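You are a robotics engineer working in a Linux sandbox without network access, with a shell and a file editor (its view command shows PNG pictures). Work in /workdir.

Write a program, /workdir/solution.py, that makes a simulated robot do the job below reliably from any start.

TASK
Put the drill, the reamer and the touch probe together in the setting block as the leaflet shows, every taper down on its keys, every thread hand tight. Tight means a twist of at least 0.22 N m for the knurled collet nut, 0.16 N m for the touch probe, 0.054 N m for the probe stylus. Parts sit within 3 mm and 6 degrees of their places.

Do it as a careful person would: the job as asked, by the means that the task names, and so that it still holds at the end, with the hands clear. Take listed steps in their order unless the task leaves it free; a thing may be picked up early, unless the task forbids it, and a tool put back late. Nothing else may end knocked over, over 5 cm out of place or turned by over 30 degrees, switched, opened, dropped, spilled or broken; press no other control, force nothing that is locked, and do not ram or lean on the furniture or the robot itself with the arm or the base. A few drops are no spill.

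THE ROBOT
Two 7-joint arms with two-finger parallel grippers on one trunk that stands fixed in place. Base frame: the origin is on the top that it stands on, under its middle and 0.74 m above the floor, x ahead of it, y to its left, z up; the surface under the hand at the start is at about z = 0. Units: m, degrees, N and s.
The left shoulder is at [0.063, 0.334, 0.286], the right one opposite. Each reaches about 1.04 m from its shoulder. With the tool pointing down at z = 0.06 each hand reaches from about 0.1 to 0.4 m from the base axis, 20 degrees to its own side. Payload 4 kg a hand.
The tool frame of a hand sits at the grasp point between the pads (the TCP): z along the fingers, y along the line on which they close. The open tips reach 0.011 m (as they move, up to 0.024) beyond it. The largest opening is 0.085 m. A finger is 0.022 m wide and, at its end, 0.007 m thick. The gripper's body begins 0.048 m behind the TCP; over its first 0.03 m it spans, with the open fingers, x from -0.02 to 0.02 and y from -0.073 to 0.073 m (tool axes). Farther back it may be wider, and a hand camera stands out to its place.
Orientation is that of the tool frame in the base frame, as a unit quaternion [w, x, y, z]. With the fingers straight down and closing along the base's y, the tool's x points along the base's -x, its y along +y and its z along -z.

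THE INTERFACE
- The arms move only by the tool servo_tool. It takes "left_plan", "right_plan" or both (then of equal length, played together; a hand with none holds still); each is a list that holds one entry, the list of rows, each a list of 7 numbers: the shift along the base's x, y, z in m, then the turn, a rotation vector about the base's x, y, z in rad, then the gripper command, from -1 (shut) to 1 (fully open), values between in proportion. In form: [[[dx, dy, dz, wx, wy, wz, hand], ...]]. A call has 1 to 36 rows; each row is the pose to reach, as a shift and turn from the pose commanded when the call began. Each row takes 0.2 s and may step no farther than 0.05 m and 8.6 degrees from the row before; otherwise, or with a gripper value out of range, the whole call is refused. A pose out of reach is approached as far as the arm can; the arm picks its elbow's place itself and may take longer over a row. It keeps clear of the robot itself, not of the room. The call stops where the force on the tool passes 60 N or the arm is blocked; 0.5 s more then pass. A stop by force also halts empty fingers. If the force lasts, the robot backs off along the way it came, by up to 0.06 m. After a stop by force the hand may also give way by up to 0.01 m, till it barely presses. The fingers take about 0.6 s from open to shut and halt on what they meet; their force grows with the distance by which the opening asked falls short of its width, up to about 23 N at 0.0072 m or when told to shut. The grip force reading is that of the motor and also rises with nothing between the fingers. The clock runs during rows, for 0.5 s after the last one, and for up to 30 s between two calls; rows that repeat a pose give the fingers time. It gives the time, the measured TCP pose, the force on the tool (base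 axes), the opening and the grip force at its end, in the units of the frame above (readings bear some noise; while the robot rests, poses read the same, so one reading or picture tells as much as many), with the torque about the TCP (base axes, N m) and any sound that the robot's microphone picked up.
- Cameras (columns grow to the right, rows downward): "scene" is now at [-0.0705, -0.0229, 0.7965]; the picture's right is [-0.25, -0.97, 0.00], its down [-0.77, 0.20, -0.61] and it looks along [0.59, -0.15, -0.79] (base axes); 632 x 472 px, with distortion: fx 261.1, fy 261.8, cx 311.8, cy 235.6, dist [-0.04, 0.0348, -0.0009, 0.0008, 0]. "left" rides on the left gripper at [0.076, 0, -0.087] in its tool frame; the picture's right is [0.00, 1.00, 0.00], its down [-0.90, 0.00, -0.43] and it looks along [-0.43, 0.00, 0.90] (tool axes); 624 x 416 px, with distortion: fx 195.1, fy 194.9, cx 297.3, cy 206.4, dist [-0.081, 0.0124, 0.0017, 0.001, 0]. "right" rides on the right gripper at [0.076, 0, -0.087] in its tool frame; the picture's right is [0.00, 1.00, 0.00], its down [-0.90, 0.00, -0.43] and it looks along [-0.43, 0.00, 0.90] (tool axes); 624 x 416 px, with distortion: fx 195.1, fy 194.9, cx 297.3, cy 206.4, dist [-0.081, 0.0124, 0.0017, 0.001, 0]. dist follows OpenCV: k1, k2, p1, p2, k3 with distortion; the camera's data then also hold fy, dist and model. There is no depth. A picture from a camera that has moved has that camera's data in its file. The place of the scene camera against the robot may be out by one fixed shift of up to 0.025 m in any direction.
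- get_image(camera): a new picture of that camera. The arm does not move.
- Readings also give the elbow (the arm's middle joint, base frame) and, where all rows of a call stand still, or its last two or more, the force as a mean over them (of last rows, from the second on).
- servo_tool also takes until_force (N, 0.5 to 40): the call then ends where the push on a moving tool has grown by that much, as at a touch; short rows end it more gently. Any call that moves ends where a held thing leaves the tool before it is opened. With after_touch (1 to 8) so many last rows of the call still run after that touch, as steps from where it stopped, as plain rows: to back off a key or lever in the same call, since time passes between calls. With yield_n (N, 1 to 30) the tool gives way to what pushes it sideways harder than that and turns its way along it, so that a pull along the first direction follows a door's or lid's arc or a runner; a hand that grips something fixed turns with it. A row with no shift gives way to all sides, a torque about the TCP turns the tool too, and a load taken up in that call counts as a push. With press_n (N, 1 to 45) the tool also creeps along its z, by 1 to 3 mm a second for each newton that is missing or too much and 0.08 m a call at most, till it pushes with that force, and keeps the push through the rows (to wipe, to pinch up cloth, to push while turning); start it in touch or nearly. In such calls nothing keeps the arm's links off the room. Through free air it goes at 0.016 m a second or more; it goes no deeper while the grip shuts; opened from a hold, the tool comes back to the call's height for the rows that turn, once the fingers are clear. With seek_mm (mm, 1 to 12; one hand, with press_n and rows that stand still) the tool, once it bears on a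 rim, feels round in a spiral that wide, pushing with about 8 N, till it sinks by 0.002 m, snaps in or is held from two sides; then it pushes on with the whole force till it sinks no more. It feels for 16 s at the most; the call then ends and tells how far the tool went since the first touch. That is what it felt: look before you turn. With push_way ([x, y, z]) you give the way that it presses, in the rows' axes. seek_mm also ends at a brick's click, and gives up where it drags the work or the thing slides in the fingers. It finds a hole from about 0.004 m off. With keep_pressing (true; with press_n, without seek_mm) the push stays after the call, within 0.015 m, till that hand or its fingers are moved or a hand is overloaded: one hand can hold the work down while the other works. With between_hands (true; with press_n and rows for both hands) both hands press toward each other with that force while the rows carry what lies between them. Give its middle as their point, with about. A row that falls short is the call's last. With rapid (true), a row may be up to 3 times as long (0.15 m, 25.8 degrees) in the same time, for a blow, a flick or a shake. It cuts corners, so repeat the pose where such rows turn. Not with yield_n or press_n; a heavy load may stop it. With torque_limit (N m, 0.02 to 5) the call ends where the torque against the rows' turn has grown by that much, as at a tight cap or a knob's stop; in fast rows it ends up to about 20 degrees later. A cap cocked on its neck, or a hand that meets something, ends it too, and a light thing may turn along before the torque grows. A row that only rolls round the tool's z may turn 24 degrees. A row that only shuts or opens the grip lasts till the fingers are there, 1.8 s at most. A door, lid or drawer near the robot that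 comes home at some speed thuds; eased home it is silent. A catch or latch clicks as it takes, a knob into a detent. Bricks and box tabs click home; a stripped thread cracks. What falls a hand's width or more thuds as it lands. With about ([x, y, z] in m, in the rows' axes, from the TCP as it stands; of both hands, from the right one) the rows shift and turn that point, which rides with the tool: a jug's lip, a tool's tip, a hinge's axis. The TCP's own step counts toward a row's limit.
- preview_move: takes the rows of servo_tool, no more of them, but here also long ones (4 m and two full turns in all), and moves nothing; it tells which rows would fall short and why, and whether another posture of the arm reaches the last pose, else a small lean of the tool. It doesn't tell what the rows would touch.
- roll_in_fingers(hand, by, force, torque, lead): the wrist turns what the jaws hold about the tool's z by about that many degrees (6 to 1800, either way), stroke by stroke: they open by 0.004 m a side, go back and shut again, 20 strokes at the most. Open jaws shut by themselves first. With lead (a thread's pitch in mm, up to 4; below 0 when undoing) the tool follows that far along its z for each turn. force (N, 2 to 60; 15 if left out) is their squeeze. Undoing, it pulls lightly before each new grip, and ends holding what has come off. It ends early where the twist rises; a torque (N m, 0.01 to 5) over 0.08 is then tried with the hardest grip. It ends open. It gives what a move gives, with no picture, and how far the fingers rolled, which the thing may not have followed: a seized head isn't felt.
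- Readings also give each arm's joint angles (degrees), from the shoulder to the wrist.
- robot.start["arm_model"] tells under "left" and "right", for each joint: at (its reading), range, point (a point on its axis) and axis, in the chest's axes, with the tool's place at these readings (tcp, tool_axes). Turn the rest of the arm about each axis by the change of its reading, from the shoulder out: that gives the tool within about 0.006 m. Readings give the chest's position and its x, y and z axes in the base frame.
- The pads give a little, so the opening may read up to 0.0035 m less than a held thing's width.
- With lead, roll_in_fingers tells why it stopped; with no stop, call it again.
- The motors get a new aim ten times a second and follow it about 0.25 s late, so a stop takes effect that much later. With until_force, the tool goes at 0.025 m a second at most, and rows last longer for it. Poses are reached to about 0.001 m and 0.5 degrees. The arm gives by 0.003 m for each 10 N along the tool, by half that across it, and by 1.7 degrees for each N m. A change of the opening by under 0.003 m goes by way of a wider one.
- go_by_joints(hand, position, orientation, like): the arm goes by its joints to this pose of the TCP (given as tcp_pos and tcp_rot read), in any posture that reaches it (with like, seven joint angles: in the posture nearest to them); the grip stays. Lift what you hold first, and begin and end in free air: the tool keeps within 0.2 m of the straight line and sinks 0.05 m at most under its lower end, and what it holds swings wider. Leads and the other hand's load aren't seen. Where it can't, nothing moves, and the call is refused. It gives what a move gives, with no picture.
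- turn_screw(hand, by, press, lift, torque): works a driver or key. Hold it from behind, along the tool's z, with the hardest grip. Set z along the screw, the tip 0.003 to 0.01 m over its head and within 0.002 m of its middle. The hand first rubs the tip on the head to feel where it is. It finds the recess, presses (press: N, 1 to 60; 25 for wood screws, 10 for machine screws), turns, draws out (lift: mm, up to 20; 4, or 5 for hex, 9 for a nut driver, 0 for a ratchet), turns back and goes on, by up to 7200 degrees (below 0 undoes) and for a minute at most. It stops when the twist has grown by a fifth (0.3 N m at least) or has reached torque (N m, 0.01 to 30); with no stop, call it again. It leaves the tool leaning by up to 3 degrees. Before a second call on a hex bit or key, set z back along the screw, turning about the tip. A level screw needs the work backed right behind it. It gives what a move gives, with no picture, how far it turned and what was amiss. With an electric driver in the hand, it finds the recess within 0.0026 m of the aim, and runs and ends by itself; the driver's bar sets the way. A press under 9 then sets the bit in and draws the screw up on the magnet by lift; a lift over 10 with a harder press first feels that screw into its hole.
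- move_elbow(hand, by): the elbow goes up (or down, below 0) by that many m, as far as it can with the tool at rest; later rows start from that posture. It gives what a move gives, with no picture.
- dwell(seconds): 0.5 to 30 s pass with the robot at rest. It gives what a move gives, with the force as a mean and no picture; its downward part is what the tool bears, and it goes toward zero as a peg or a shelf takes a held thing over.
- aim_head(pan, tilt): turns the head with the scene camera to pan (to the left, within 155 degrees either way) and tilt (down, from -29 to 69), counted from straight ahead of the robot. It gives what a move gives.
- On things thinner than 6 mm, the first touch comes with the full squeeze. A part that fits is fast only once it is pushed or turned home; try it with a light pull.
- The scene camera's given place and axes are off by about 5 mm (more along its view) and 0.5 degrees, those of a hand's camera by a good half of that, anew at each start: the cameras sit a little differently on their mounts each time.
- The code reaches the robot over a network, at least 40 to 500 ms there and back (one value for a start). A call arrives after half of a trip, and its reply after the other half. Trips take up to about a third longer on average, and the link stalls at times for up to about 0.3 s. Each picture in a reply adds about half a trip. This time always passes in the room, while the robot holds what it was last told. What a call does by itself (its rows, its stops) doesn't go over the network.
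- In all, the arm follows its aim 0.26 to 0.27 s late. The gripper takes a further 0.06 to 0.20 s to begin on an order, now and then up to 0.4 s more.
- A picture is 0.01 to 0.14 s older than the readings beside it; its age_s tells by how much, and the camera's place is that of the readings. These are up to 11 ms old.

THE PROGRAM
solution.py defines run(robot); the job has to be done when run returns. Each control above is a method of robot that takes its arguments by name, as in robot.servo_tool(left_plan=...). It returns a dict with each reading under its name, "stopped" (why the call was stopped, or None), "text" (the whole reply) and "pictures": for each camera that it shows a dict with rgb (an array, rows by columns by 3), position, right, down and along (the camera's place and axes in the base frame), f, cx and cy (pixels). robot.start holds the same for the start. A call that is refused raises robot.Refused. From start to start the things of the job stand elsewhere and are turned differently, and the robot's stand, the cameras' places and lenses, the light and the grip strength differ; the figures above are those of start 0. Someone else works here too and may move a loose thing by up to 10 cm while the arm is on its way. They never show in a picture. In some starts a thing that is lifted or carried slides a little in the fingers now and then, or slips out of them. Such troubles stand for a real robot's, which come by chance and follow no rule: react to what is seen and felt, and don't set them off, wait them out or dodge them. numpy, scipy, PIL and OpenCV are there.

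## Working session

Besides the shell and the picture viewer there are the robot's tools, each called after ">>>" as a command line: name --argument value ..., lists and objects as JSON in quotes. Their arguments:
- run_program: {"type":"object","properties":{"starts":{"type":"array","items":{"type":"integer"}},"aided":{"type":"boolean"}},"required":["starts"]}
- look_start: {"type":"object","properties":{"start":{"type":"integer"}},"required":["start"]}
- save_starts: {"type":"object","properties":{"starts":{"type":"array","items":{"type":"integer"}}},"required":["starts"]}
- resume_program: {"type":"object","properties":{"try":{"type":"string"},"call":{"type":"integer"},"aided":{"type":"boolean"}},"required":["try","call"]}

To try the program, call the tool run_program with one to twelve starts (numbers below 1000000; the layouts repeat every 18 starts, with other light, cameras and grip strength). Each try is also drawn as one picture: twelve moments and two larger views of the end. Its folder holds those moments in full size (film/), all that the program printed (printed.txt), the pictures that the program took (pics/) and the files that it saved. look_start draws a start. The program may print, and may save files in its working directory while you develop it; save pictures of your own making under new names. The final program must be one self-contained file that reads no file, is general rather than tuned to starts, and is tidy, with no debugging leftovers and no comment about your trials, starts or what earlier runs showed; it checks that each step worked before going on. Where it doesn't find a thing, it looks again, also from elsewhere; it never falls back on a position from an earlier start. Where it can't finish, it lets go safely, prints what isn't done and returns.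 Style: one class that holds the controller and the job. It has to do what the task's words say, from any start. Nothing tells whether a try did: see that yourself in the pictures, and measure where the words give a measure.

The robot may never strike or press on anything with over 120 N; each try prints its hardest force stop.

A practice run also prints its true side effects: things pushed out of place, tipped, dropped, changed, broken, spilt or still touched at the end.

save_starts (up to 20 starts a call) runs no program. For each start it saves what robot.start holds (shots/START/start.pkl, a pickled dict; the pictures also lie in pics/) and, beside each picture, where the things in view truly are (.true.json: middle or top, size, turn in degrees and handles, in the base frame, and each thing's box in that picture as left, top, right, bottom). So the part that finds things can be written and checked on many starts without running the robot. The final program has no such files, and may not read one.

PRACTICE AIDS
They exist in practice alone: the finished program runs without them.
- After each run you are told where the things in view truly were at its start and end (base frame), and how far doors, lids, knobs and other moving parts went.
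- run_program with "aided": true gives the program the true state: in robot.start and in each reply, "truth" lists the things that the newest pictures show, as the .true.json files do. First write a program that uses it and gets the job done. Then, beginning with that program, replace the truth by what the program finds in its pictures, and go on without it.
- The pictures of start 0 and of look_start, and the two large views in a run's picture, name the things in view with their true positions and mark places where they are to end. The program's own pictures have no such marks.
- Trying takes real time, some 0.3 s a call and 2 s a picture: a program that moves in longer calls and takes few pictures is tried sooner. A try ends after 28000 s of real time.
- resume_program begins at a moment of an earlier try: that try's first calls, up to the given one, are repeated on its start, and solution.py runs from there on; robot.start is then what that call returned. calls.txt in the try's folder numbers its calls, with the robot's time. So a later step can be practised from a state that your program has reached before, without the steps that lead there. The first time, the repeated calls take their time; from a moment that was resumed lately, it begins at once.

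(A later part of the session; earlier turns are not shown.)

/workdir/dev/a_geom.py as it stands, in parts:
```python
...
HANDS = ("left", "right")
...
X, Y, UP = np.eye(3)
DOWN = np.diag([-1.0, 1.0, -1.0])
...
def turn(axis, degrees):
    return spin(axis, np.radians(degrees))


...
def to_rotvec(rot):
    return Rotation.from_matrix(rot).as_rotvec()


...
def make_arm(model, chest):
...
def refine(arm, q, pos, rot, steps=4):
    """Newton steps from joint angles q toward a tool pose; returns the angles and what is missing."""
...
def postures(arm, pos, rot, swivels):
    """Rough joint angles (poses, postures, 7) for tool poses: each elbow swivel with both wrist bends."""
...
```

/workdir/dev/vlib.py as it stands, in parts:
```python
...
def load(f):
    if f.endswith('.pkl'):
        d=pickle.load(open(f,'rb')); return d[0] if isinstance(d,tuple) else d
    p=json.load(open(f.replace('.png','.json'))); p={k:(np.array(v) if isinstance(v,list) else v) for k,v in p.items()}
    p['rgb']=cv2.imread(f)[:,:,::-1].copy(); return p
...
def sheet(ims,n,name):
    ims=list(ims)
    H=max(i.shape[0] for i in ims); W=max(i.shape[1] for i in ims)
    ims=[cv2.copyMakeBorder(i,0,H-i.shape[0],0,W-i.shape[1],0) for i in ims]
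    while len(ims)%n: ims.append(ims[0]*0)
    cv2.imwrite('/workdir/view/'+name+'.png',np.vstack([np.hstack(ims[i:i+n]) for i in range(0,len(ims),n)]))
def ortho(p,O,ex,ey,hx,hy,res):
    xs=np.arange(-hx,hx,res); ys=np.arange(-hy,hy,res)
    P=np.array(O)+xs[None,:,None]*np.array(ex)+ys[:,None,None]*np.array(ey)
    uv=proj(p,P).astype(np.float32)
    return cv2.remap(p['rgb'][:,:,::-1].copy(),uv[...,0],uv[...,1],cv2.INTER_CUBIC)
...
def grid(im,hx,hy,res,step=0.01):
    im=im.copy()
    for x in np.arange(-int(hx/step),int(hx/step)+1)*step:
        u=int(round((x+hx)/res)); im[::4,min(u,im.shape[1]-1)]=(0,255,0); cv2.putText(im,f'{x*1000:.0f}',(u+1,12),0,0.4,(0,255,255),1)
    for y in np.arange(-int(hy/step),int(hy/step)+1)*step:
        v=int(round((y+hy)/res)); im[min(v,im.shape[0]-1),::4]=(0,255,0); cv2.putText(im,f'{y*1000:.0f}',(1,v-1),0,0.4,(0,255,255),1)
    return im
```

```bash
cd /workdir/dev; cat > e4.py <<'EOF'
import pickle,time
np.set_printoptions(precision=2, suppress=True, linewidth=200)
def run(robot):
    S=dict(robot.start); arms={h:make_arm(S['arm_model'][h],np.array(S['chest position'])) for h in HANDS}
    def pose(h):
        q=S[h+'_tcp_rot']; return np.array(S[h+'_tcp_pos']),Rotation.from_quat([*q[1:],q[0]]).as_matrix()
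    def err(h,p,R,tag):
        a,b=pose(h); print(tag,S['t'],(a-p)*1000,np.degrees(to_rotvec(b@R.T)),S[h+'_joint angles'],S['stopped'])
    def gj(h,p,R,sw=0,fam=0):
        q=postures(arms[h],np.array([p]),R[None],np.array([sw]))[0,fam]; q,e=refine(arms[h],q,np.array(p),R)
        qq=Rotation.from_matrix(R).as_quat(); t=time.time()
        try: r=robot.go_by_joints(hand=h,position=list(map(float,p)),orientation=[float(qq[3]),*map(float,qq[:3])],like=np.degrees(q).tolist())
        except robot.Refused as e: print('refused',e); return
        S.update(r); print('want',np.degrees(q),'real',time.time()-t,[k for k in r if 'left_' not in k and 'right_' not in k]); err(h,p,R,'gj')
    def sv(h,d,n=1,hold=0):
        S.update(robot.servo_tool(**{h+'_plan':[[[*(np.array(d)*min(1,(i+1)/n)).tolist(),0,0,0,1] for i in range(n+hold)]]}))
    gj('left',[0.3,0.25,0.45],DOWN)
    p=np.array([0.4,-0.15,0.25]); R=turn(UP,40)@DOWN
    gj('right',p,R,0)
    S.update(robot.dwell(seconds=0.5)); err('right',p,R,'dw')
    S.update(robot.dwell(seconds=2)); err('right',p,R,'dw')
    for d,n,hold in (([0,0,-0.08],4,0),([0,0,0],1,0),([0,0,0],1,2),([0.001,0,0],1,1),([0.001,0,0],1,1),([0,0.0005,0],1,1),([0,0.0005,0],1,1),([-0.001,0,0],1,1),([-0.001,0,0],1,1),([0,0,0.001],1,1),([0,0,0.001],1,1),([0.05,0.05,0],4,2),([-0.05,-0.05,0],4,2),([0,0,0],1,5),([0,0,0.08],4,2)):
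        sv('right',d,n,hold); p=p+d; err('right',p,R,f'sv {d}')
    p=np.array([0.4,-0.15,0.25])
    gj('right',p,R,25)
    sv('right',[0,0,-0.08],4,2); err('right',p-[0,0,0.08],R,'sv')
    gj('right',p,R,-25)
    sv('right',[0,0,-0.08],4,2); err('right',p-[0,0,0.08],R,'sv')
    for i,(p,R) in enumerate([([0.22,-0.03,0.25],turn(UP,-10)@turn(Y,70)@turn(UP,180)@DOWN),([0.12,-0.12,0.22],turn(UP,-70)@turn(Y,60)@turn(UP,180)@DOWN)]):
        gj('right',p,R); pickle.dump(robot.get_image(camera='right')['pictures']['right'],open(f'm{i}.pkl','wb'))
    gj('right',[0.45,-0.35,0.35],DOWN)
    for i,(p,R) in enumerate([([0.12,0.14,0.22],turn(UP,70)@turn(Y,50)@turn(UP,180)@DOWN)]):
        gj('left',p,R); pickle.dump(robot.get_image(camera='left')['pictures']['left'],open(f'm{i+2}.pkl','wb'))
    for i,(a,b) in enumerate([(0,69),(-60,40),(60,40),(-130,40),(130,40)]):
        r=robot.aim_head(pan=a,tilt=b); print(r['pictures'].keys()); pickle.dump(robot.get_image(camera='scene')['pictures']['scene'],open(f's{i}.pkl','wb'))
EOF
cat a_geom.py e4.py > ../solution.py
```

```text
(no output)
```

>>> run_program --starts '[8]'

```text
start 8: the program ran to its end; ended at 102 s after 40 calls; force stops 0; side effects: none; picture: runs/007_start8/film.png
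truly, at the start (base frame, m): collet chuck middle [0.368, -0.029, 0.023], turned 119.0 degrees; collet middle [0.483, -0.146, 0.017], turned -106.0 degrees; collet chuck middle [0.306, 0.095, 0.023], turned 138.0 degrees; collet middle [0.132, -0.209, 0.017], turned 85.0 degrees; twist drill middle [0.46, -0.356, 0.049], turned -43.0 degrees; reamer middle [0.419, -0.401, 0.042], turned -43.0 degrees; probe shank middle [0.123, 0.211, 0.019], turned 14.0 degrees; knurled collet nut middle [0.225, -0.282, 0.014], turned -156.0 degrees; knurled collet nut middle [0.065, -0.098, 0.014], turned -43.0 degrees; touch probe middle [0.242, -0.152, 0.021], turned -135.0 degrees; probe stylus middle [0.378, -0.445, 0.043], turned -43.0 degrees; tool board middle [0.419, -0.401, 0.011], turned -43.0 degrees; leaflet middle [0.685, -0.302, 0.133], turned -43.0 degrees
truly, at the end (base frame, m): collet chuck middle [0.368, -0.029, 0.023], turned 119.0 degrees; collet middle [0.483, -0.146, 0.017], turned -106.0 degrees; collet chuck middle [0.306, 0.095, 0.023], turned 138.0 degrees; twist drill middle [0.46, -0.356, 0.049], turned -43.0 degrees; reamer middle [0.419, -0.401, 0.042], turned -43.0 degrees; knurled collet nut middle [0.225, -0.282, 0.014], turned -156.0 degrees; touch probe middle [0.242, -0.152, 0.021], turned -135.0 degrees; probe stylus middle [0.378, -0.445, 0.043], turned -43.0 degrees; tool board middle [0.419, -0.401, 0.011], turned -43.0 degrees; leaflet middle [0.685, -0.302, 0.133], turned -43.0 degrees
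0.0005, 0] 27.8 [-0.3 -0.3  0.2] [ 0.04 -0.11 -0.12] [29.1, 20.0, 2.0, 109.8, -0.9, 50.1, -166.8] None
sv [0, 0.0005, 0] 29.0 [-0.3 -0.8  0.2] [ 0.04 -0.11 -0.12] [29.1, 20.0, 2.0, 109.8, -0.9, 50.1, -166.8] None
sv [-0.001, 0, 0] 30.5 [-0.1 -0.7  0.4] [ 0.04 -0.11 -0.12] [29.2, 19.9, 2.0, 110.0, -0.9, 50.0, -166.9] None
sv [-0.001, 0, 0] 31.6 [-0.2  0.1  0.2] [ 0.04 -0.11 -0.12] [29.4, 19.9, 2.0, 110.0, -0.9, 50.0, -167.1] None
sv [0, 0, 0.001] 32.8 [-0.2  0.1 -0.8] [ 0.04 -0.11 -0.12] [29.4, 19.9, 2.0, 110.0, -0.9, 50.0, -167.1] None
sv [0, 0, 0.001] 34.1 [-0.7  0.1 -0.3] [ 0.04 -0.11 -0.12] [29.4, 19.7, 2.0, 110.0, -0.9, 50.2, -167.1] None
sv [0.05, 0.05, 0] 36.0 [-0.4  1.2 -0.6] [ 0.04 -0.11 -0.12] [33.9, 27.4, 4.7, 97.2, -2.6, 55.4, -168.3] None
sv [-0.05, -0.05, 0] 38.0 [ 0.4  0.3 -1.3] [ 0.04 -0.11 -0.23] [32.0, 19.8, 5.4, 110.0, -2.4, 50.2, -165.5] None
sv [0, 0, 0] 40.0 [ 0.5  0.4 -1.4] [ 0.04 -0.11 -0.12] [32.0, 19.9, 5.4, 110.0, -2.4, 50.2, -165.5] None
sv [0, 0, 0.08] 42.0 [ 1.   1.  -0.4] [ 0.04 -0.11 -0.12] [32.7, 13.8, 6.1, 101.3, -1.6, 64.9, -166.3] None
want [  74.47   20.91   63.27  103.04  -20.04   68.46 -145.17] real 1.8585290908813477 ['stopped', 'text', 't', 'chest position', 'chest axes', 'head pan, tilt', 'pictures']
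gj 45.5 [0.2 0.4 0.1] [-0.11 -0.04 -0.23] [73.8, 20.5, 61.9, 102.9, -19.4, 68.3, -146.2] None
sv 47.5 [ 1.2 -0.7  1.2] [-0.11 -0.04 -0.23] [68.0, 27.2, 56.5, 111.0, -27.1, 56.3, -139.1] None
want [-15.65  24.76 -60.99 100.15  23.12  68.91 168.32] real 8.097476959228516 ['stopped', 'text', 't', 'chest position', 'chest axes', 'head pan, tilt', 'pictures']
gj 63.9 [ 0.6 -0.5  0.2] [ 0.07  0.15 -0.23] [-15.6, 24.7, -60.7, 100.0, 22.8, 69.0, 168.5] None
sv 65.9 [-0.1 -1.   2.6] [ 0.07  0.15 -0.23] [-13.1, 32.4, -59.4, 108.3, 32.6, 58.5, 159.4] None
want [ 29.09  44.71   0.04  92.08 -37.71 104.51 -26.45] real 5.595191240310669 ['stopped', 'text', 't', 'chest position', 'chest axes', 'head pan, tilt', 'pictures']
gj 76.2 [-0.1  0.3 -0.3] [-0.04 -0.03 -0.06] [27.9, 44.8, -1.9, 92.0, -37.1, 103.8, -27.4] None
refused it found no way there; nothing moved
want [  -3.06   10.78    0.07   86.49   -0.01   82.73 -176.87] real 4.831051826477051 ['stopped', 'text', 't', 'chest position', 'chest axes', 'head pan, tilt', 'pictures']
gj 85.6 [-0.4  0.   0. ] [ 0.34 -0.11  0.11] [4.6, 10.5, 9.9, 86.9, -2.1, 82.7, -174.6] None
refused it found no way there; nothing moved
dict_keys([])
dict_keys([])
dict_keys([])
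dict_keys([])
dict_keys([])
```

```bash
cd /workdir/runs; ls; head -c 2600 007_start8/printed.txt
```

```text
002_start4
003_start4
004_start8
006_start8
007_start8
refused it found no way there; nothing moved
want [  27.75   13.86    0.06  101.55   -0.01   64.58 -167.69] real 8.234019756317139 ['stopped', 'text', 't', 'chest position', 'chest axes', 'head pan, tilt', 'pictures']
gj 16.2 [ 0.5 -0.3  0. ] [ 0.19 -0.18 -0.23] [29.0, 13.6, 1.7, 101.8, -0.5, 64.3, -167.3] None
dw 17.5 [ 0.5 -0.3  0.1] [ 0.12 -0.32 -0.23] [29.0, 13.6, 1.7, 101.8, -0.5, 64.3, -167.3] None
dw 20.2 [ 0.5 -0.3  0.1] [ 0.12 -0.32 -0.23] [29.0, 13.6, 1.7, 101.8, -0.5, 64.3, -167.3] None
sv [0, 0, -0.08] 21.8 [-0.3  0.2  0.5] [ 0.04 -0.11 -0.12] [29.2, 19.8, 2.0, 110.1, -0.9, 50.0, -167.0] None
sv [0, 0, 0] 22.8 [-0.1  0.3  0.3] [ 0.04 -0.11 -0.12] [29.2, 19.8, 2.0, 110.1, -0.9, 50.0, -167.0] None
sv [0, 0, 0] 24.2 [-0.1  0.3  0.4] [ 0.04 -0.11 -0.12] [29.2, 19.8, 2.0, 110.1, -0.9, 50.0, -167.0] None
sv [0.001, 0, 0] 25.4 [-0.1  0.3  0.3] [ 0.04 -0.11 -0.12] [29.2, 19.9, 2.0, 109.9, -0.9, 50.0, -166.9] None
sv [0.001, 0, 0] 26.6 [-0.3  0.2  0.2] [ 0.04 -0.11 -0.12] [29.1, 20.0, 2.0, 109.8, -0.9, 50.1, -166.8] None
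sv [0, 0.0005, 0] 27.8 [-0.3 -0.3  0.2] [ 0.04 -0.11 -0.12] [29.1, 20.0, 2.0, 109.8, -0.9, 50.1, -166.8] None
sv [0, 0.0005, 0] 29.0 [-0.3 -0.8  0.2] [ 0.04 -0.11 -0.12] [29.1, 20.0, 2.0, 109.8, -0.9, 50.1, -166.8] None
sv [-0.001, 0, 0] 30.5 [-0.1 -0.7  0.4] [ 0.04 -0.11 -0.12] [29.2, 19.9, 2.0, 110.0, -0.9, 50.0, -166.9] None
sv [-0.001, 0, 0] 31.6 [-0.2  0.1  0.2] [ 0.04 -0.11 -0.12] [29.4, 19.9, 2.0, 110.0, -0.9, 50.0, -167.1] None
sv [0, 0, 0.001] 32.8 [-0.2  0.1 -0.8] [ 0.04 -0.11 -0.12] [29.4, 19.9, 2.0, 110.0, -0.9, 50.0, -167.1] None
sv [0, 0, 0.001] 34.1 [-0.7  0.1 -0.3] [ 0.04 -0.11 -0.12] [29.4, 19.7, 2.0, 110.0, -0.9, 50.2, -167.1] None
sv [0.05, 0.05, 0] 36.0 [-0.4  1.2 -0.6] [ 0.04 -0.11 -0.12] [33.9, 27.4, 4.7, 97.2, -2.6, 55.4, -168.3] None
sv [-0.05, -0.05, 0] 38.0 [ 0.4  0.3 -1.3] [ 0.04 -0.11 -0.23] [32.0, 19.8, 5.4, 110.0, -2.4, 50.2, -165.5] None
sv [0, 0, 0] 40.0 [ 0.5  0.4 -1.4] [ 0.04 -0.11 -0.12] [32.0, 19.9, 5.4, 110.0, -2.4, 50.2, -165.5] None
sv [0, 0, 0.08] 42.0 [ 1.   1.  -0.4] [ 0.04 -0.11 -0.12] [32.7, 13.8, 6.1, 101.3, -1.6, 64.9, -166.3] None
want [  74.47   20.91   63.27  103.04  -20.04   68.46 -145.17] real 1.8585290908813477 ['stopped', 'text', 't', 'chest position', 'chest axes', 'head pan, tilt', 'pictures']
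gj 45.5 [0.2 0.4 0.1] [-0.11 -0.04 -0.23] [73.8, 20.5, 61.9, 102.9, -19.4, 68.3, -146.2] None
sv 47.5 [ 1.2 -0.7  1.2] [-0.11 -0.04 -0.23] [68.0, 27.2, 56.5, 111.0, -27.1, 56.3, -139.1] None
want [-15.65  24.76 -60.99 100.15  23.12  68.91 168.32] real 8.097476959228516 ['stopped', 'text', 't
```

```bash
cd /workdir/dev; python3 -c "
from vlib import *
d='../runs/007_start8/'
L=lambda n:load(d+n+'.pkl')
ims=[grid(ortho(L('m0'),[0,0,0.15],[0,1,0],[0,0,-1],0.2,0.17,0.00072),0.2,0.17,0.00072,0.05),grid(ortho(L('m1'),[0,0,0.15],[1,0,0],[0,0,-1],0.2,0.17,0.00072),0.2,0.17,0.00072,0.05),grid(ortho(L('m2'),[0,0,0.15],[1,0,0],[0,0,-1],0.2,0.17,0.00072),0.2,0.17,0.00072,0.05)]
print(L('m0')['position'],L('m2')['position'])
sheet(ims+[L(n)['rgb'][:,:,::-1] for n in ('s0','s1','s4')],3,'a')
for i in range(5): print(L(f's{i}')['position'])
"
```

```text
[ 0.3269 -0.0484  0.208 ] [0.4647 0.0547 0.4134]
[-0.0936 -0.0001  0.7735]
[-0.1066 -0.0926  0.8178]
[-0.1064  0.0925  0.8178]
[-0.2287 -0.0819  0.8178]
[-0.2286  0.0819  0.8178]
```

View /workdir/view/a.png

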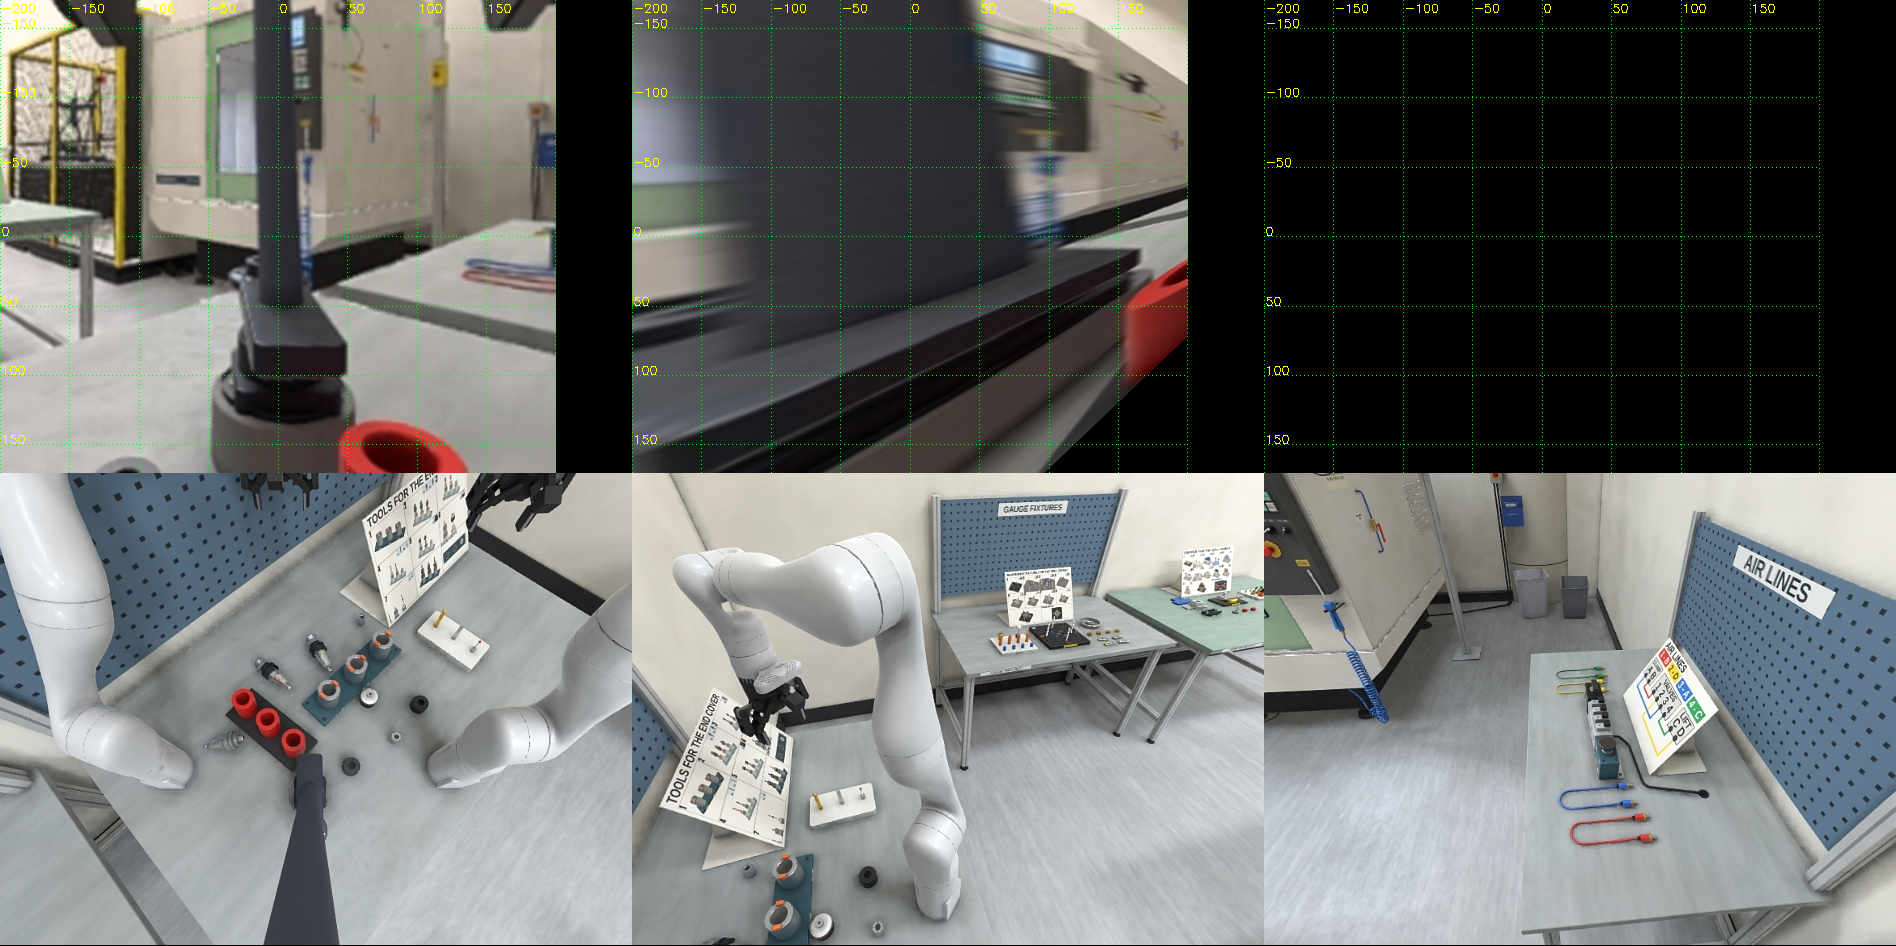

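```bash
cd /workdir; cat > solution.py <<'EOF'
import time
def run(robot):
    t=time.time(); robot.dwell(seconds=20); a=time.time()
    for i in range(4): robot.get_image(camera='left')
    b=time.time()
    for i in range(2): robot.get_image(camera='scene')
    c=time.time()
    for i in range(5): robot.servo_tool(left_plan=[[[0,0,0.001,0,0,0,1]]])
    print(round(t%1000,1),'dwell',round(a-t,1),'pic',round((b-a)/4,1),round((c-b)/2,1),'call',round((time.time()-c)/5,2))
EOF
```

```text
(no output)
```

>>> run_program --starts '[0,1,2,3,4,5]' --aided true

```text
start 0: the program ran to its end; ended at 25 s after 12 calls; force stops 0; side effects: none; picture: runs/008_start0/film.png
truly, at the start (base frame, m): collet chuck middle [0.302, -0.032, 0.023], turned -89.0 degrees; collet middle [0.289, -0.275, 0.017], turned -30.0 degrees; collet chuck middle [0.231, -0.124, 0.035], turned -29.0 degrees; collet middle [0.176, 0.132, 0.017], turned -177.0 degrees; twist drill middle [0.543, -0.413, 0.049], turned -40.0 degrees; reamer middle [0.505, -0.459, 0.042], turned -40.0 degrees; probe shank middle [0.39, -0.055, 0.018], turned -174.0 degrees; knurled collet nut middle [0.191, -0.261, 0.014], turned -123.0 degrees; knurled collet nut middle [0.274, -0.391, 0.014], turned -159.0 degrees; touch probe middle [0.176, -0.41, 0.021], turned -66.0 degrees; probe stylus middle [0.466, -0.505, 0.043], turned -40.0 degrees; tool board middle [0.505, -0.459, 0.011], turned -40.0 degrees; leaflet middle [0.741, -0.239, 0.133], turned -46.0 degrees; taper carrier middle [0.141, -0.064, 0.037], turned -45.0 degrees
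truly, at the end (base frame, m): collet chuck middle [0.302, -0.032, 0.023], turned -89.0 degrees; collet middle [0.289, -0.275, 0.017], turned -30.0 degrees; collet chuck middle [0.231, -0.124, 0.035], turned -29.0 degrees; collet middle [0.176, 0.132, 0.017], turned -177.0 degrees; twist drill middle [0.543, -0.413, 0.049], turned -40.0 degrees; reamer middle [0.505, -0.459, 0.042], turned -40.0 degrees; probe shank middle [0.39, -0.055, 0.018], turned -174.0 degrees; knurled collet nut middle [0.191, -0.261, 0.014], turned -123.0 degrees; knurled collet nut middle [0.274, -0.391, 0.014], turned -159.0 degrees; touch probe middle [0.176, -0.41, 0.021], turned -66.0 degrees; probe stylus middle [0.466, -0.505, 0.043], turned -40.0 degrees; tool board middle [0.505, -0.459, 0.011], turned -40.0 degrees; leaflet middle [0.741, -0.239, 0.133], turned -46.0 degrees; taper carrier middle [0.141, -0.064, 0.037], turned -45.0 degrees
701.9 dwell 16.8 pic 3.4 2.8 call 1.53

start 1: the program ran to its end; ended at 31 s after 12 calls; force stops 0; side effects: none; picture: runs/008_start1/film.png
truly, at the start (base frame, m): collet chuck middle [0.279, -0.034, 0.022], turned 151.0 degrees; collet middle [0.344, -0.229, 0.017], turned -37.0 degrees; collet chuck middle [0.418, -0.06, 0.023], turned 138.0 degrees; collet middle [0.138, -0.202, 0.017], turned 2.0 degrees; twist drill middle [0.552, -0.342, 0.049], turned -19.0 degrees; reamer middle [0.533, -0.399, 0.042], turned -19.0 degrees; probe shank middle [0.371, 0.14, 0.018], turned -69.0 degrees; knurled collet nut middle [0.309, -0.315, 0.014], turned 99.0 degrees; knurled collet nut middle [0.4, -0.509, 0.014], turned 89.0 degrees; touch probe middle [0.186, -0.295, 0.021], turned -110.0 degrees; probe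 stylus middle [0.513, -0.456, 0.043], turned -19.0 degrees; tool board middle [0.532, -0.399, 0.011], turned -19.0 degrees; taper carrier middle [0.246, 0.039, 0.037], turned -71.0 degrees
truly, at the end (base frame, m): collet chuck middle [0.279, -0.034, 0.022], turned 151.0 degrees; collet middle [0.344, -0.229, 0.017], turned -37.0 degrees; collet chuck middle [0.418, -0.06, 0.023], turned 138.0 degrees; collet middle [0.138, -0.202, 0.017], turned 2.0 degrees; twist drill middle [0.552, -0.342, 0.049], turned -19.0 degrees; reamer middle [0.533, -0.399, 0.042], turned -19.0 degrees; probe shank middle [0.371, 0.14, 0.018], turned -69.0 degrees; knurled collet nut middle [0.309, -0.315, 0.014], turned 99.0 degrees; knurled collet nut middle [0.4, -0.509, 0.014], turned 89.0 degrees; touch probe middle [0.186, -0.295, 0.021], turned -110.0 degrees; probe stylus middle [0.513, -0.456, 0.043], turned -19.0 degrees; tool board middle [0.532, -0.399, 0.011], turned -19.0 degrees; taper carrier middle [0.246, 0.039, 0.037], turned -71.0 degrees
701.4 dwell 16.3 pic 4.5 3.0 call 1.74

start 2: the program ran to its end; ended at 25 s after 12 calls; force stops 0; side effects: none; picture: runs/008_start2/film.png
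truly, at the start (base frame, m): collet chuck middle [0.286, -0.015, 0.023], turned -168.0 degrees; collet middle [0.08, -0.201, 0.017], turned -78.0 degrees; collet chuck middle [0.45, -0.078, 0.023], turned 130.0 degrees; collet middle [0.391, 0.051, 0.017], turned 112.0 degrees; twist drill middle [0.572, -0.375, 0.049], turned -43.0 degrees; reamer middle [0.53, -0.419, 0.042], turned -43.0 degrees; probe shank middle [0.381, -0.093, 0.018], turned -70.0 degrees; knurled collet nut middle [0.332, -0.274, 0.014], turned 128.0 degrees; knurled collet nut middle [0.389, -0.35, 0.014], turned 171.0 degrees; touch probe middle [0.318, -0.485, 0.021], turned -48.0 degrees; probe stylus middle [0.489, -0.463, 0.043], turned -43.0 degrees; leaflet middle [0.763, -0.218, 0.133], turned -47.0 degrees; tool board middle [0.53, -0.419, 0.011], turned -43.0 degrees
truly, at the end (base frame, m): collet chuck middle [0.286, -0.015, 0.023], turned -168.0 degrees; collet middle [0.08, -0.201, 0.017], turned -78.0 degrees; collet chuck middle [0.45, -0.078, 0.023], turned 130.0 degrees; collet middle [0.391, 0.051, 0.017], turned 112.0 degrees; twist drill middle [0.572, -0.375, 0.049], turned -43.0 degrees; reamer middle [0.53, -0.419, 0.042], turned -43.0 degrees; probe shank middle [0.381, -0.093, 0.018], turned -70.0 degrees; knurled collet nut middle [0.332, -0.274, 0.014], turned 128.0 degrees; knurled collet nut middle [0.389, -0.35, 0.014], turned 171.0 degrees; touch probe middle [0.318, -0.485, 0.021], turned -48.0 degrees; probe stylus middle [0.489, -0.463, 0.043], turned -43.0 degrees; leaflet middle [0.763, -0.218, 0.133], turned -47.0 degrees; tool board middle [0.53, -0.419, 0.011], turned -43.0 degrees
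700.0 dwell 15.4 pic 3.2 3.1 call 1.22

start 3: the program ran to its end; ended at 31 s after 12 calls; force stops 0; side effects: none; picture: runs/008_start3/film.png
truly, at the start (base frame, m): collet chuck middle [0.069, -0.183, 0.023], turned 170.0 degrees; collet middle [0.492, -0.015, 0.017], turned 20.0 degrees; collet chuck middle [0.268, -0.255, 0.023], turned 87.0 degrees; collet middle [0.131, -0.292, 0.017], turned 32.0 degrees; twist drill middle [0.581, -0.378, 0.049], turned -39.0 degrees; reamer middle [0.544, -0.424, 0.042], turned -39.0 degrees; probe shank middle [0.294, 0.214, 0.019], turned -26.0 degrees; knurled collet nut middle [0.408, -0.09, 0.014], turned -73.0 degrees; knurled collet nut middle [0.502, -0.188, 0.014], turned -132.0 degrees; touch probe middle [0.261, -0.3, 0.021], turned -116.0 degrees; probe stylus middle [0.506, -0.471, 0.043], turned -39.0 degrees; tool board middle [0.544, -0.424, 0.011], turned -39.0 degrees; taper carrier middle [0.198, 0.051, 0.037], turned -55.0 degrees
truly, at the end (base frame, m): collet chuck middle [0.069, -0.183, 0.023], turned 170.0 degrees; collet middle [0.492, -0.015, 0.017], turned 20.0 degrees; collet chuck middle [0.268, -0.255, 0.023], turned 87.0 degrees; collet middle [0.131, -0.292, 0.017], turned 32.0 degrees; twist drill middle [0.581, -0.378, 0.049], turned -39.0 degrees; reamer middle [0.544, -0.424, 0.042], turned -39.0 degrees; probe shank middle [0.294, 0.214, 0.019], turned -26.0 degrees; knurled collet nut middle [0.408, -0.09, 0.014], turned -73.0 degrees; knurled collet nut middle [0.502, -0.188, 0.014], turned -132.0 degrees; touch probe middle [0.261, -0.3, 0.021], turned -116.0 degrees; probe stylus middle [0.506, -0.471, 0.043], turned -39.0 degrees;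 tool board middle [0.544, -0.424, 0.011], turned -39.0 degrees; taper carrier middle [0.198, 0.051, 0.037], turned -55.0 degrees
701.0 dwell 15.8 pic 4.7 3.0 call 1.7

start 4: the program ran to its end; ended at 26 s after 12 calls; force stops 0; side effects: none; picture: runs/008_start4/film.png
truly, at the start (base frame, m): collet chuck middle [0.376, 0.449, 0.023], turned -2.0 degrees; collet middle [0.084, 0.073, 0.017], turned -156.0 degrees; collet chuck middle [0.217, 0.26, 0.023], turned -39.0 degrees; collet middle [0.184, 0.305, 0.017], turned -160.0 degrees; twist drill middle [0.334, -0.056, 0.049], turned -115.0 degrees; reamer middle [0.279, -0.031, 0.042], turned -115.0 degrees; probe shank middle [0.412, 0.638, 0.019], turned 18.0 degrees; knurled collet nut middle [0.413, 0.194, 0.014], turned 142.0 degrees; knurled collet nut middle [0.152, 0.244, 0.014], turned -30.0 degrees; touch probe middle [0.062, 0.199, 0.021], turned -52.0 degrees; probe stylus middle [0.225, -0.006, 0.043], turned -115.0 degrees; leaflet middle [0.557, -0.029, 0.133], turned -90.0 degrees; tool board middle [0.279, -0.031, 0.011], turned -115.0 degrees; taper carrier middle [0.29, 0.553, 0.037], turned -101.0 degrees
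truly, at the end (base frame, m): collet chuck middle [0.376, 0.449, 0.023], turned -2.0 degrees; collet middle [0.084, 0.073, 0.017], turned -156.0 degrees; collet chuck middle [0.217, 0.26, 0.023], turned -39.0 degrees; collet middle [0.184, 0.305, 0.017], turned -160.0 degrees; twist drill middle [0.334, -0.056, 0.049], turned -115.0 degrees; reamer middle [0.279, -0.031, 0.042], turned -115.0 degrees; probe shank middle [0.412, 0.638, 0.019], turned 18.0 degrees; knurled collet nut middle [0.413, 0.194, 0.014], turned 142.0 degrees; knurled collet nut middle [0.152, 0.244, 0.014], turned -30.0 degrees; touch probe middle [0.062, 0.199, 0.021], turned -52.0 degrees; probe stylus middle [0.225, -0.006, 0.043], turned -115.0 degrees; leaflet middle [0.557, -0.029, 0.133], turned -90.0 degrees; tool board middle [0.279, -0.031, 0.011], turned -115.0 degrees; taper carrier middle [0.29, 0.553, 0.037], turned -101.0 degrees
746.7 dwell 16.4 pic 1.7 1.5 call 0.74

start 5: the program ran to its end; ended at 26 s after 12 calls; force stops 0; side effects: none; picture: runs/008_start5/film.png
truly, at the start (base frame, m): collet chuck middle [0.3, 0.01, 0.023], turned -79.0 degrees; collet middle [0.426, 0.139, 0.017], turned -26.0 degrees; collet chuck middle [0.183, -0.146, 0.023], turned -149.0 degrees; collet middle [0.242, -0.424, 0.017], turned -90.0 degrees; twist drill middle [0.56, -0.436, 0.049], turned -76.0 degrees; reamer middle [0.501, -0.45, 0.042], turned -76.0 degrees; probe shank middle [0.138, -0.199, 0.019], turned 104.0 degrees; knurled collet nut middle [0.455, -0.121, 0.014], turned 155.0 degrees; knurled collet nut middle [0.327, -0.305, 0.014], turned 59.0 degrees; touch probe middle [0.188, -0.312, 0.021], turned 21.0 degrees; probe stylus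 middle [0.443, -0.464, 0.043], turned -76.0 degrees; tool board middle [0.501, -0.45, 0.011], turned -76.0 degrees; leaflet middle [0.716, -0.261, 0.133], turned -34.0 degrees; taper carrier middle [0.177, -0.028, 0.037], turned -45.0 degrees
truly, at the end (base frame, m): collet chuck middle [0.3, 0.01, 0.023], turned -79.0 degrees; collet middle [0.426, 0.139, 0.017], turned -26.0 degrees; collet chuck middle [0.183, -0.146, 0.023], turned -149.0 degrees; collet middle [0.242, -0.424, 0.017], turned -90.0 degrees; twist drill middle [0.56, -0.436, 0.049], turned -76.0 degrees; reamer middle [0.501, -0.45, 0.042], turned -76.0 degrees; probe shank middle [0.138, -0.199, 0.019], turned 104.0 degrees; knurled collet nut middle [0.455, -0.121, 0.014], turned 155.0 degrees; knurled collet nut middle [0.327, -0.305, 0.014], turned 59.0 degrees; touch probe middle [0.188, -0.312, 0.021], turned 21.0 degrees; probe stylus middle [0.443, -0.464, 0.043], turned -76.0 degrees; tool board middle [0.501, -0.45, 0.011], turned -76.0 degrees; leaflet middle [0.716, -0.261, 0.133], turned -34.0 degrees
746.8 dwell 17.1 pic 1.6 1.6 call 0.68
```

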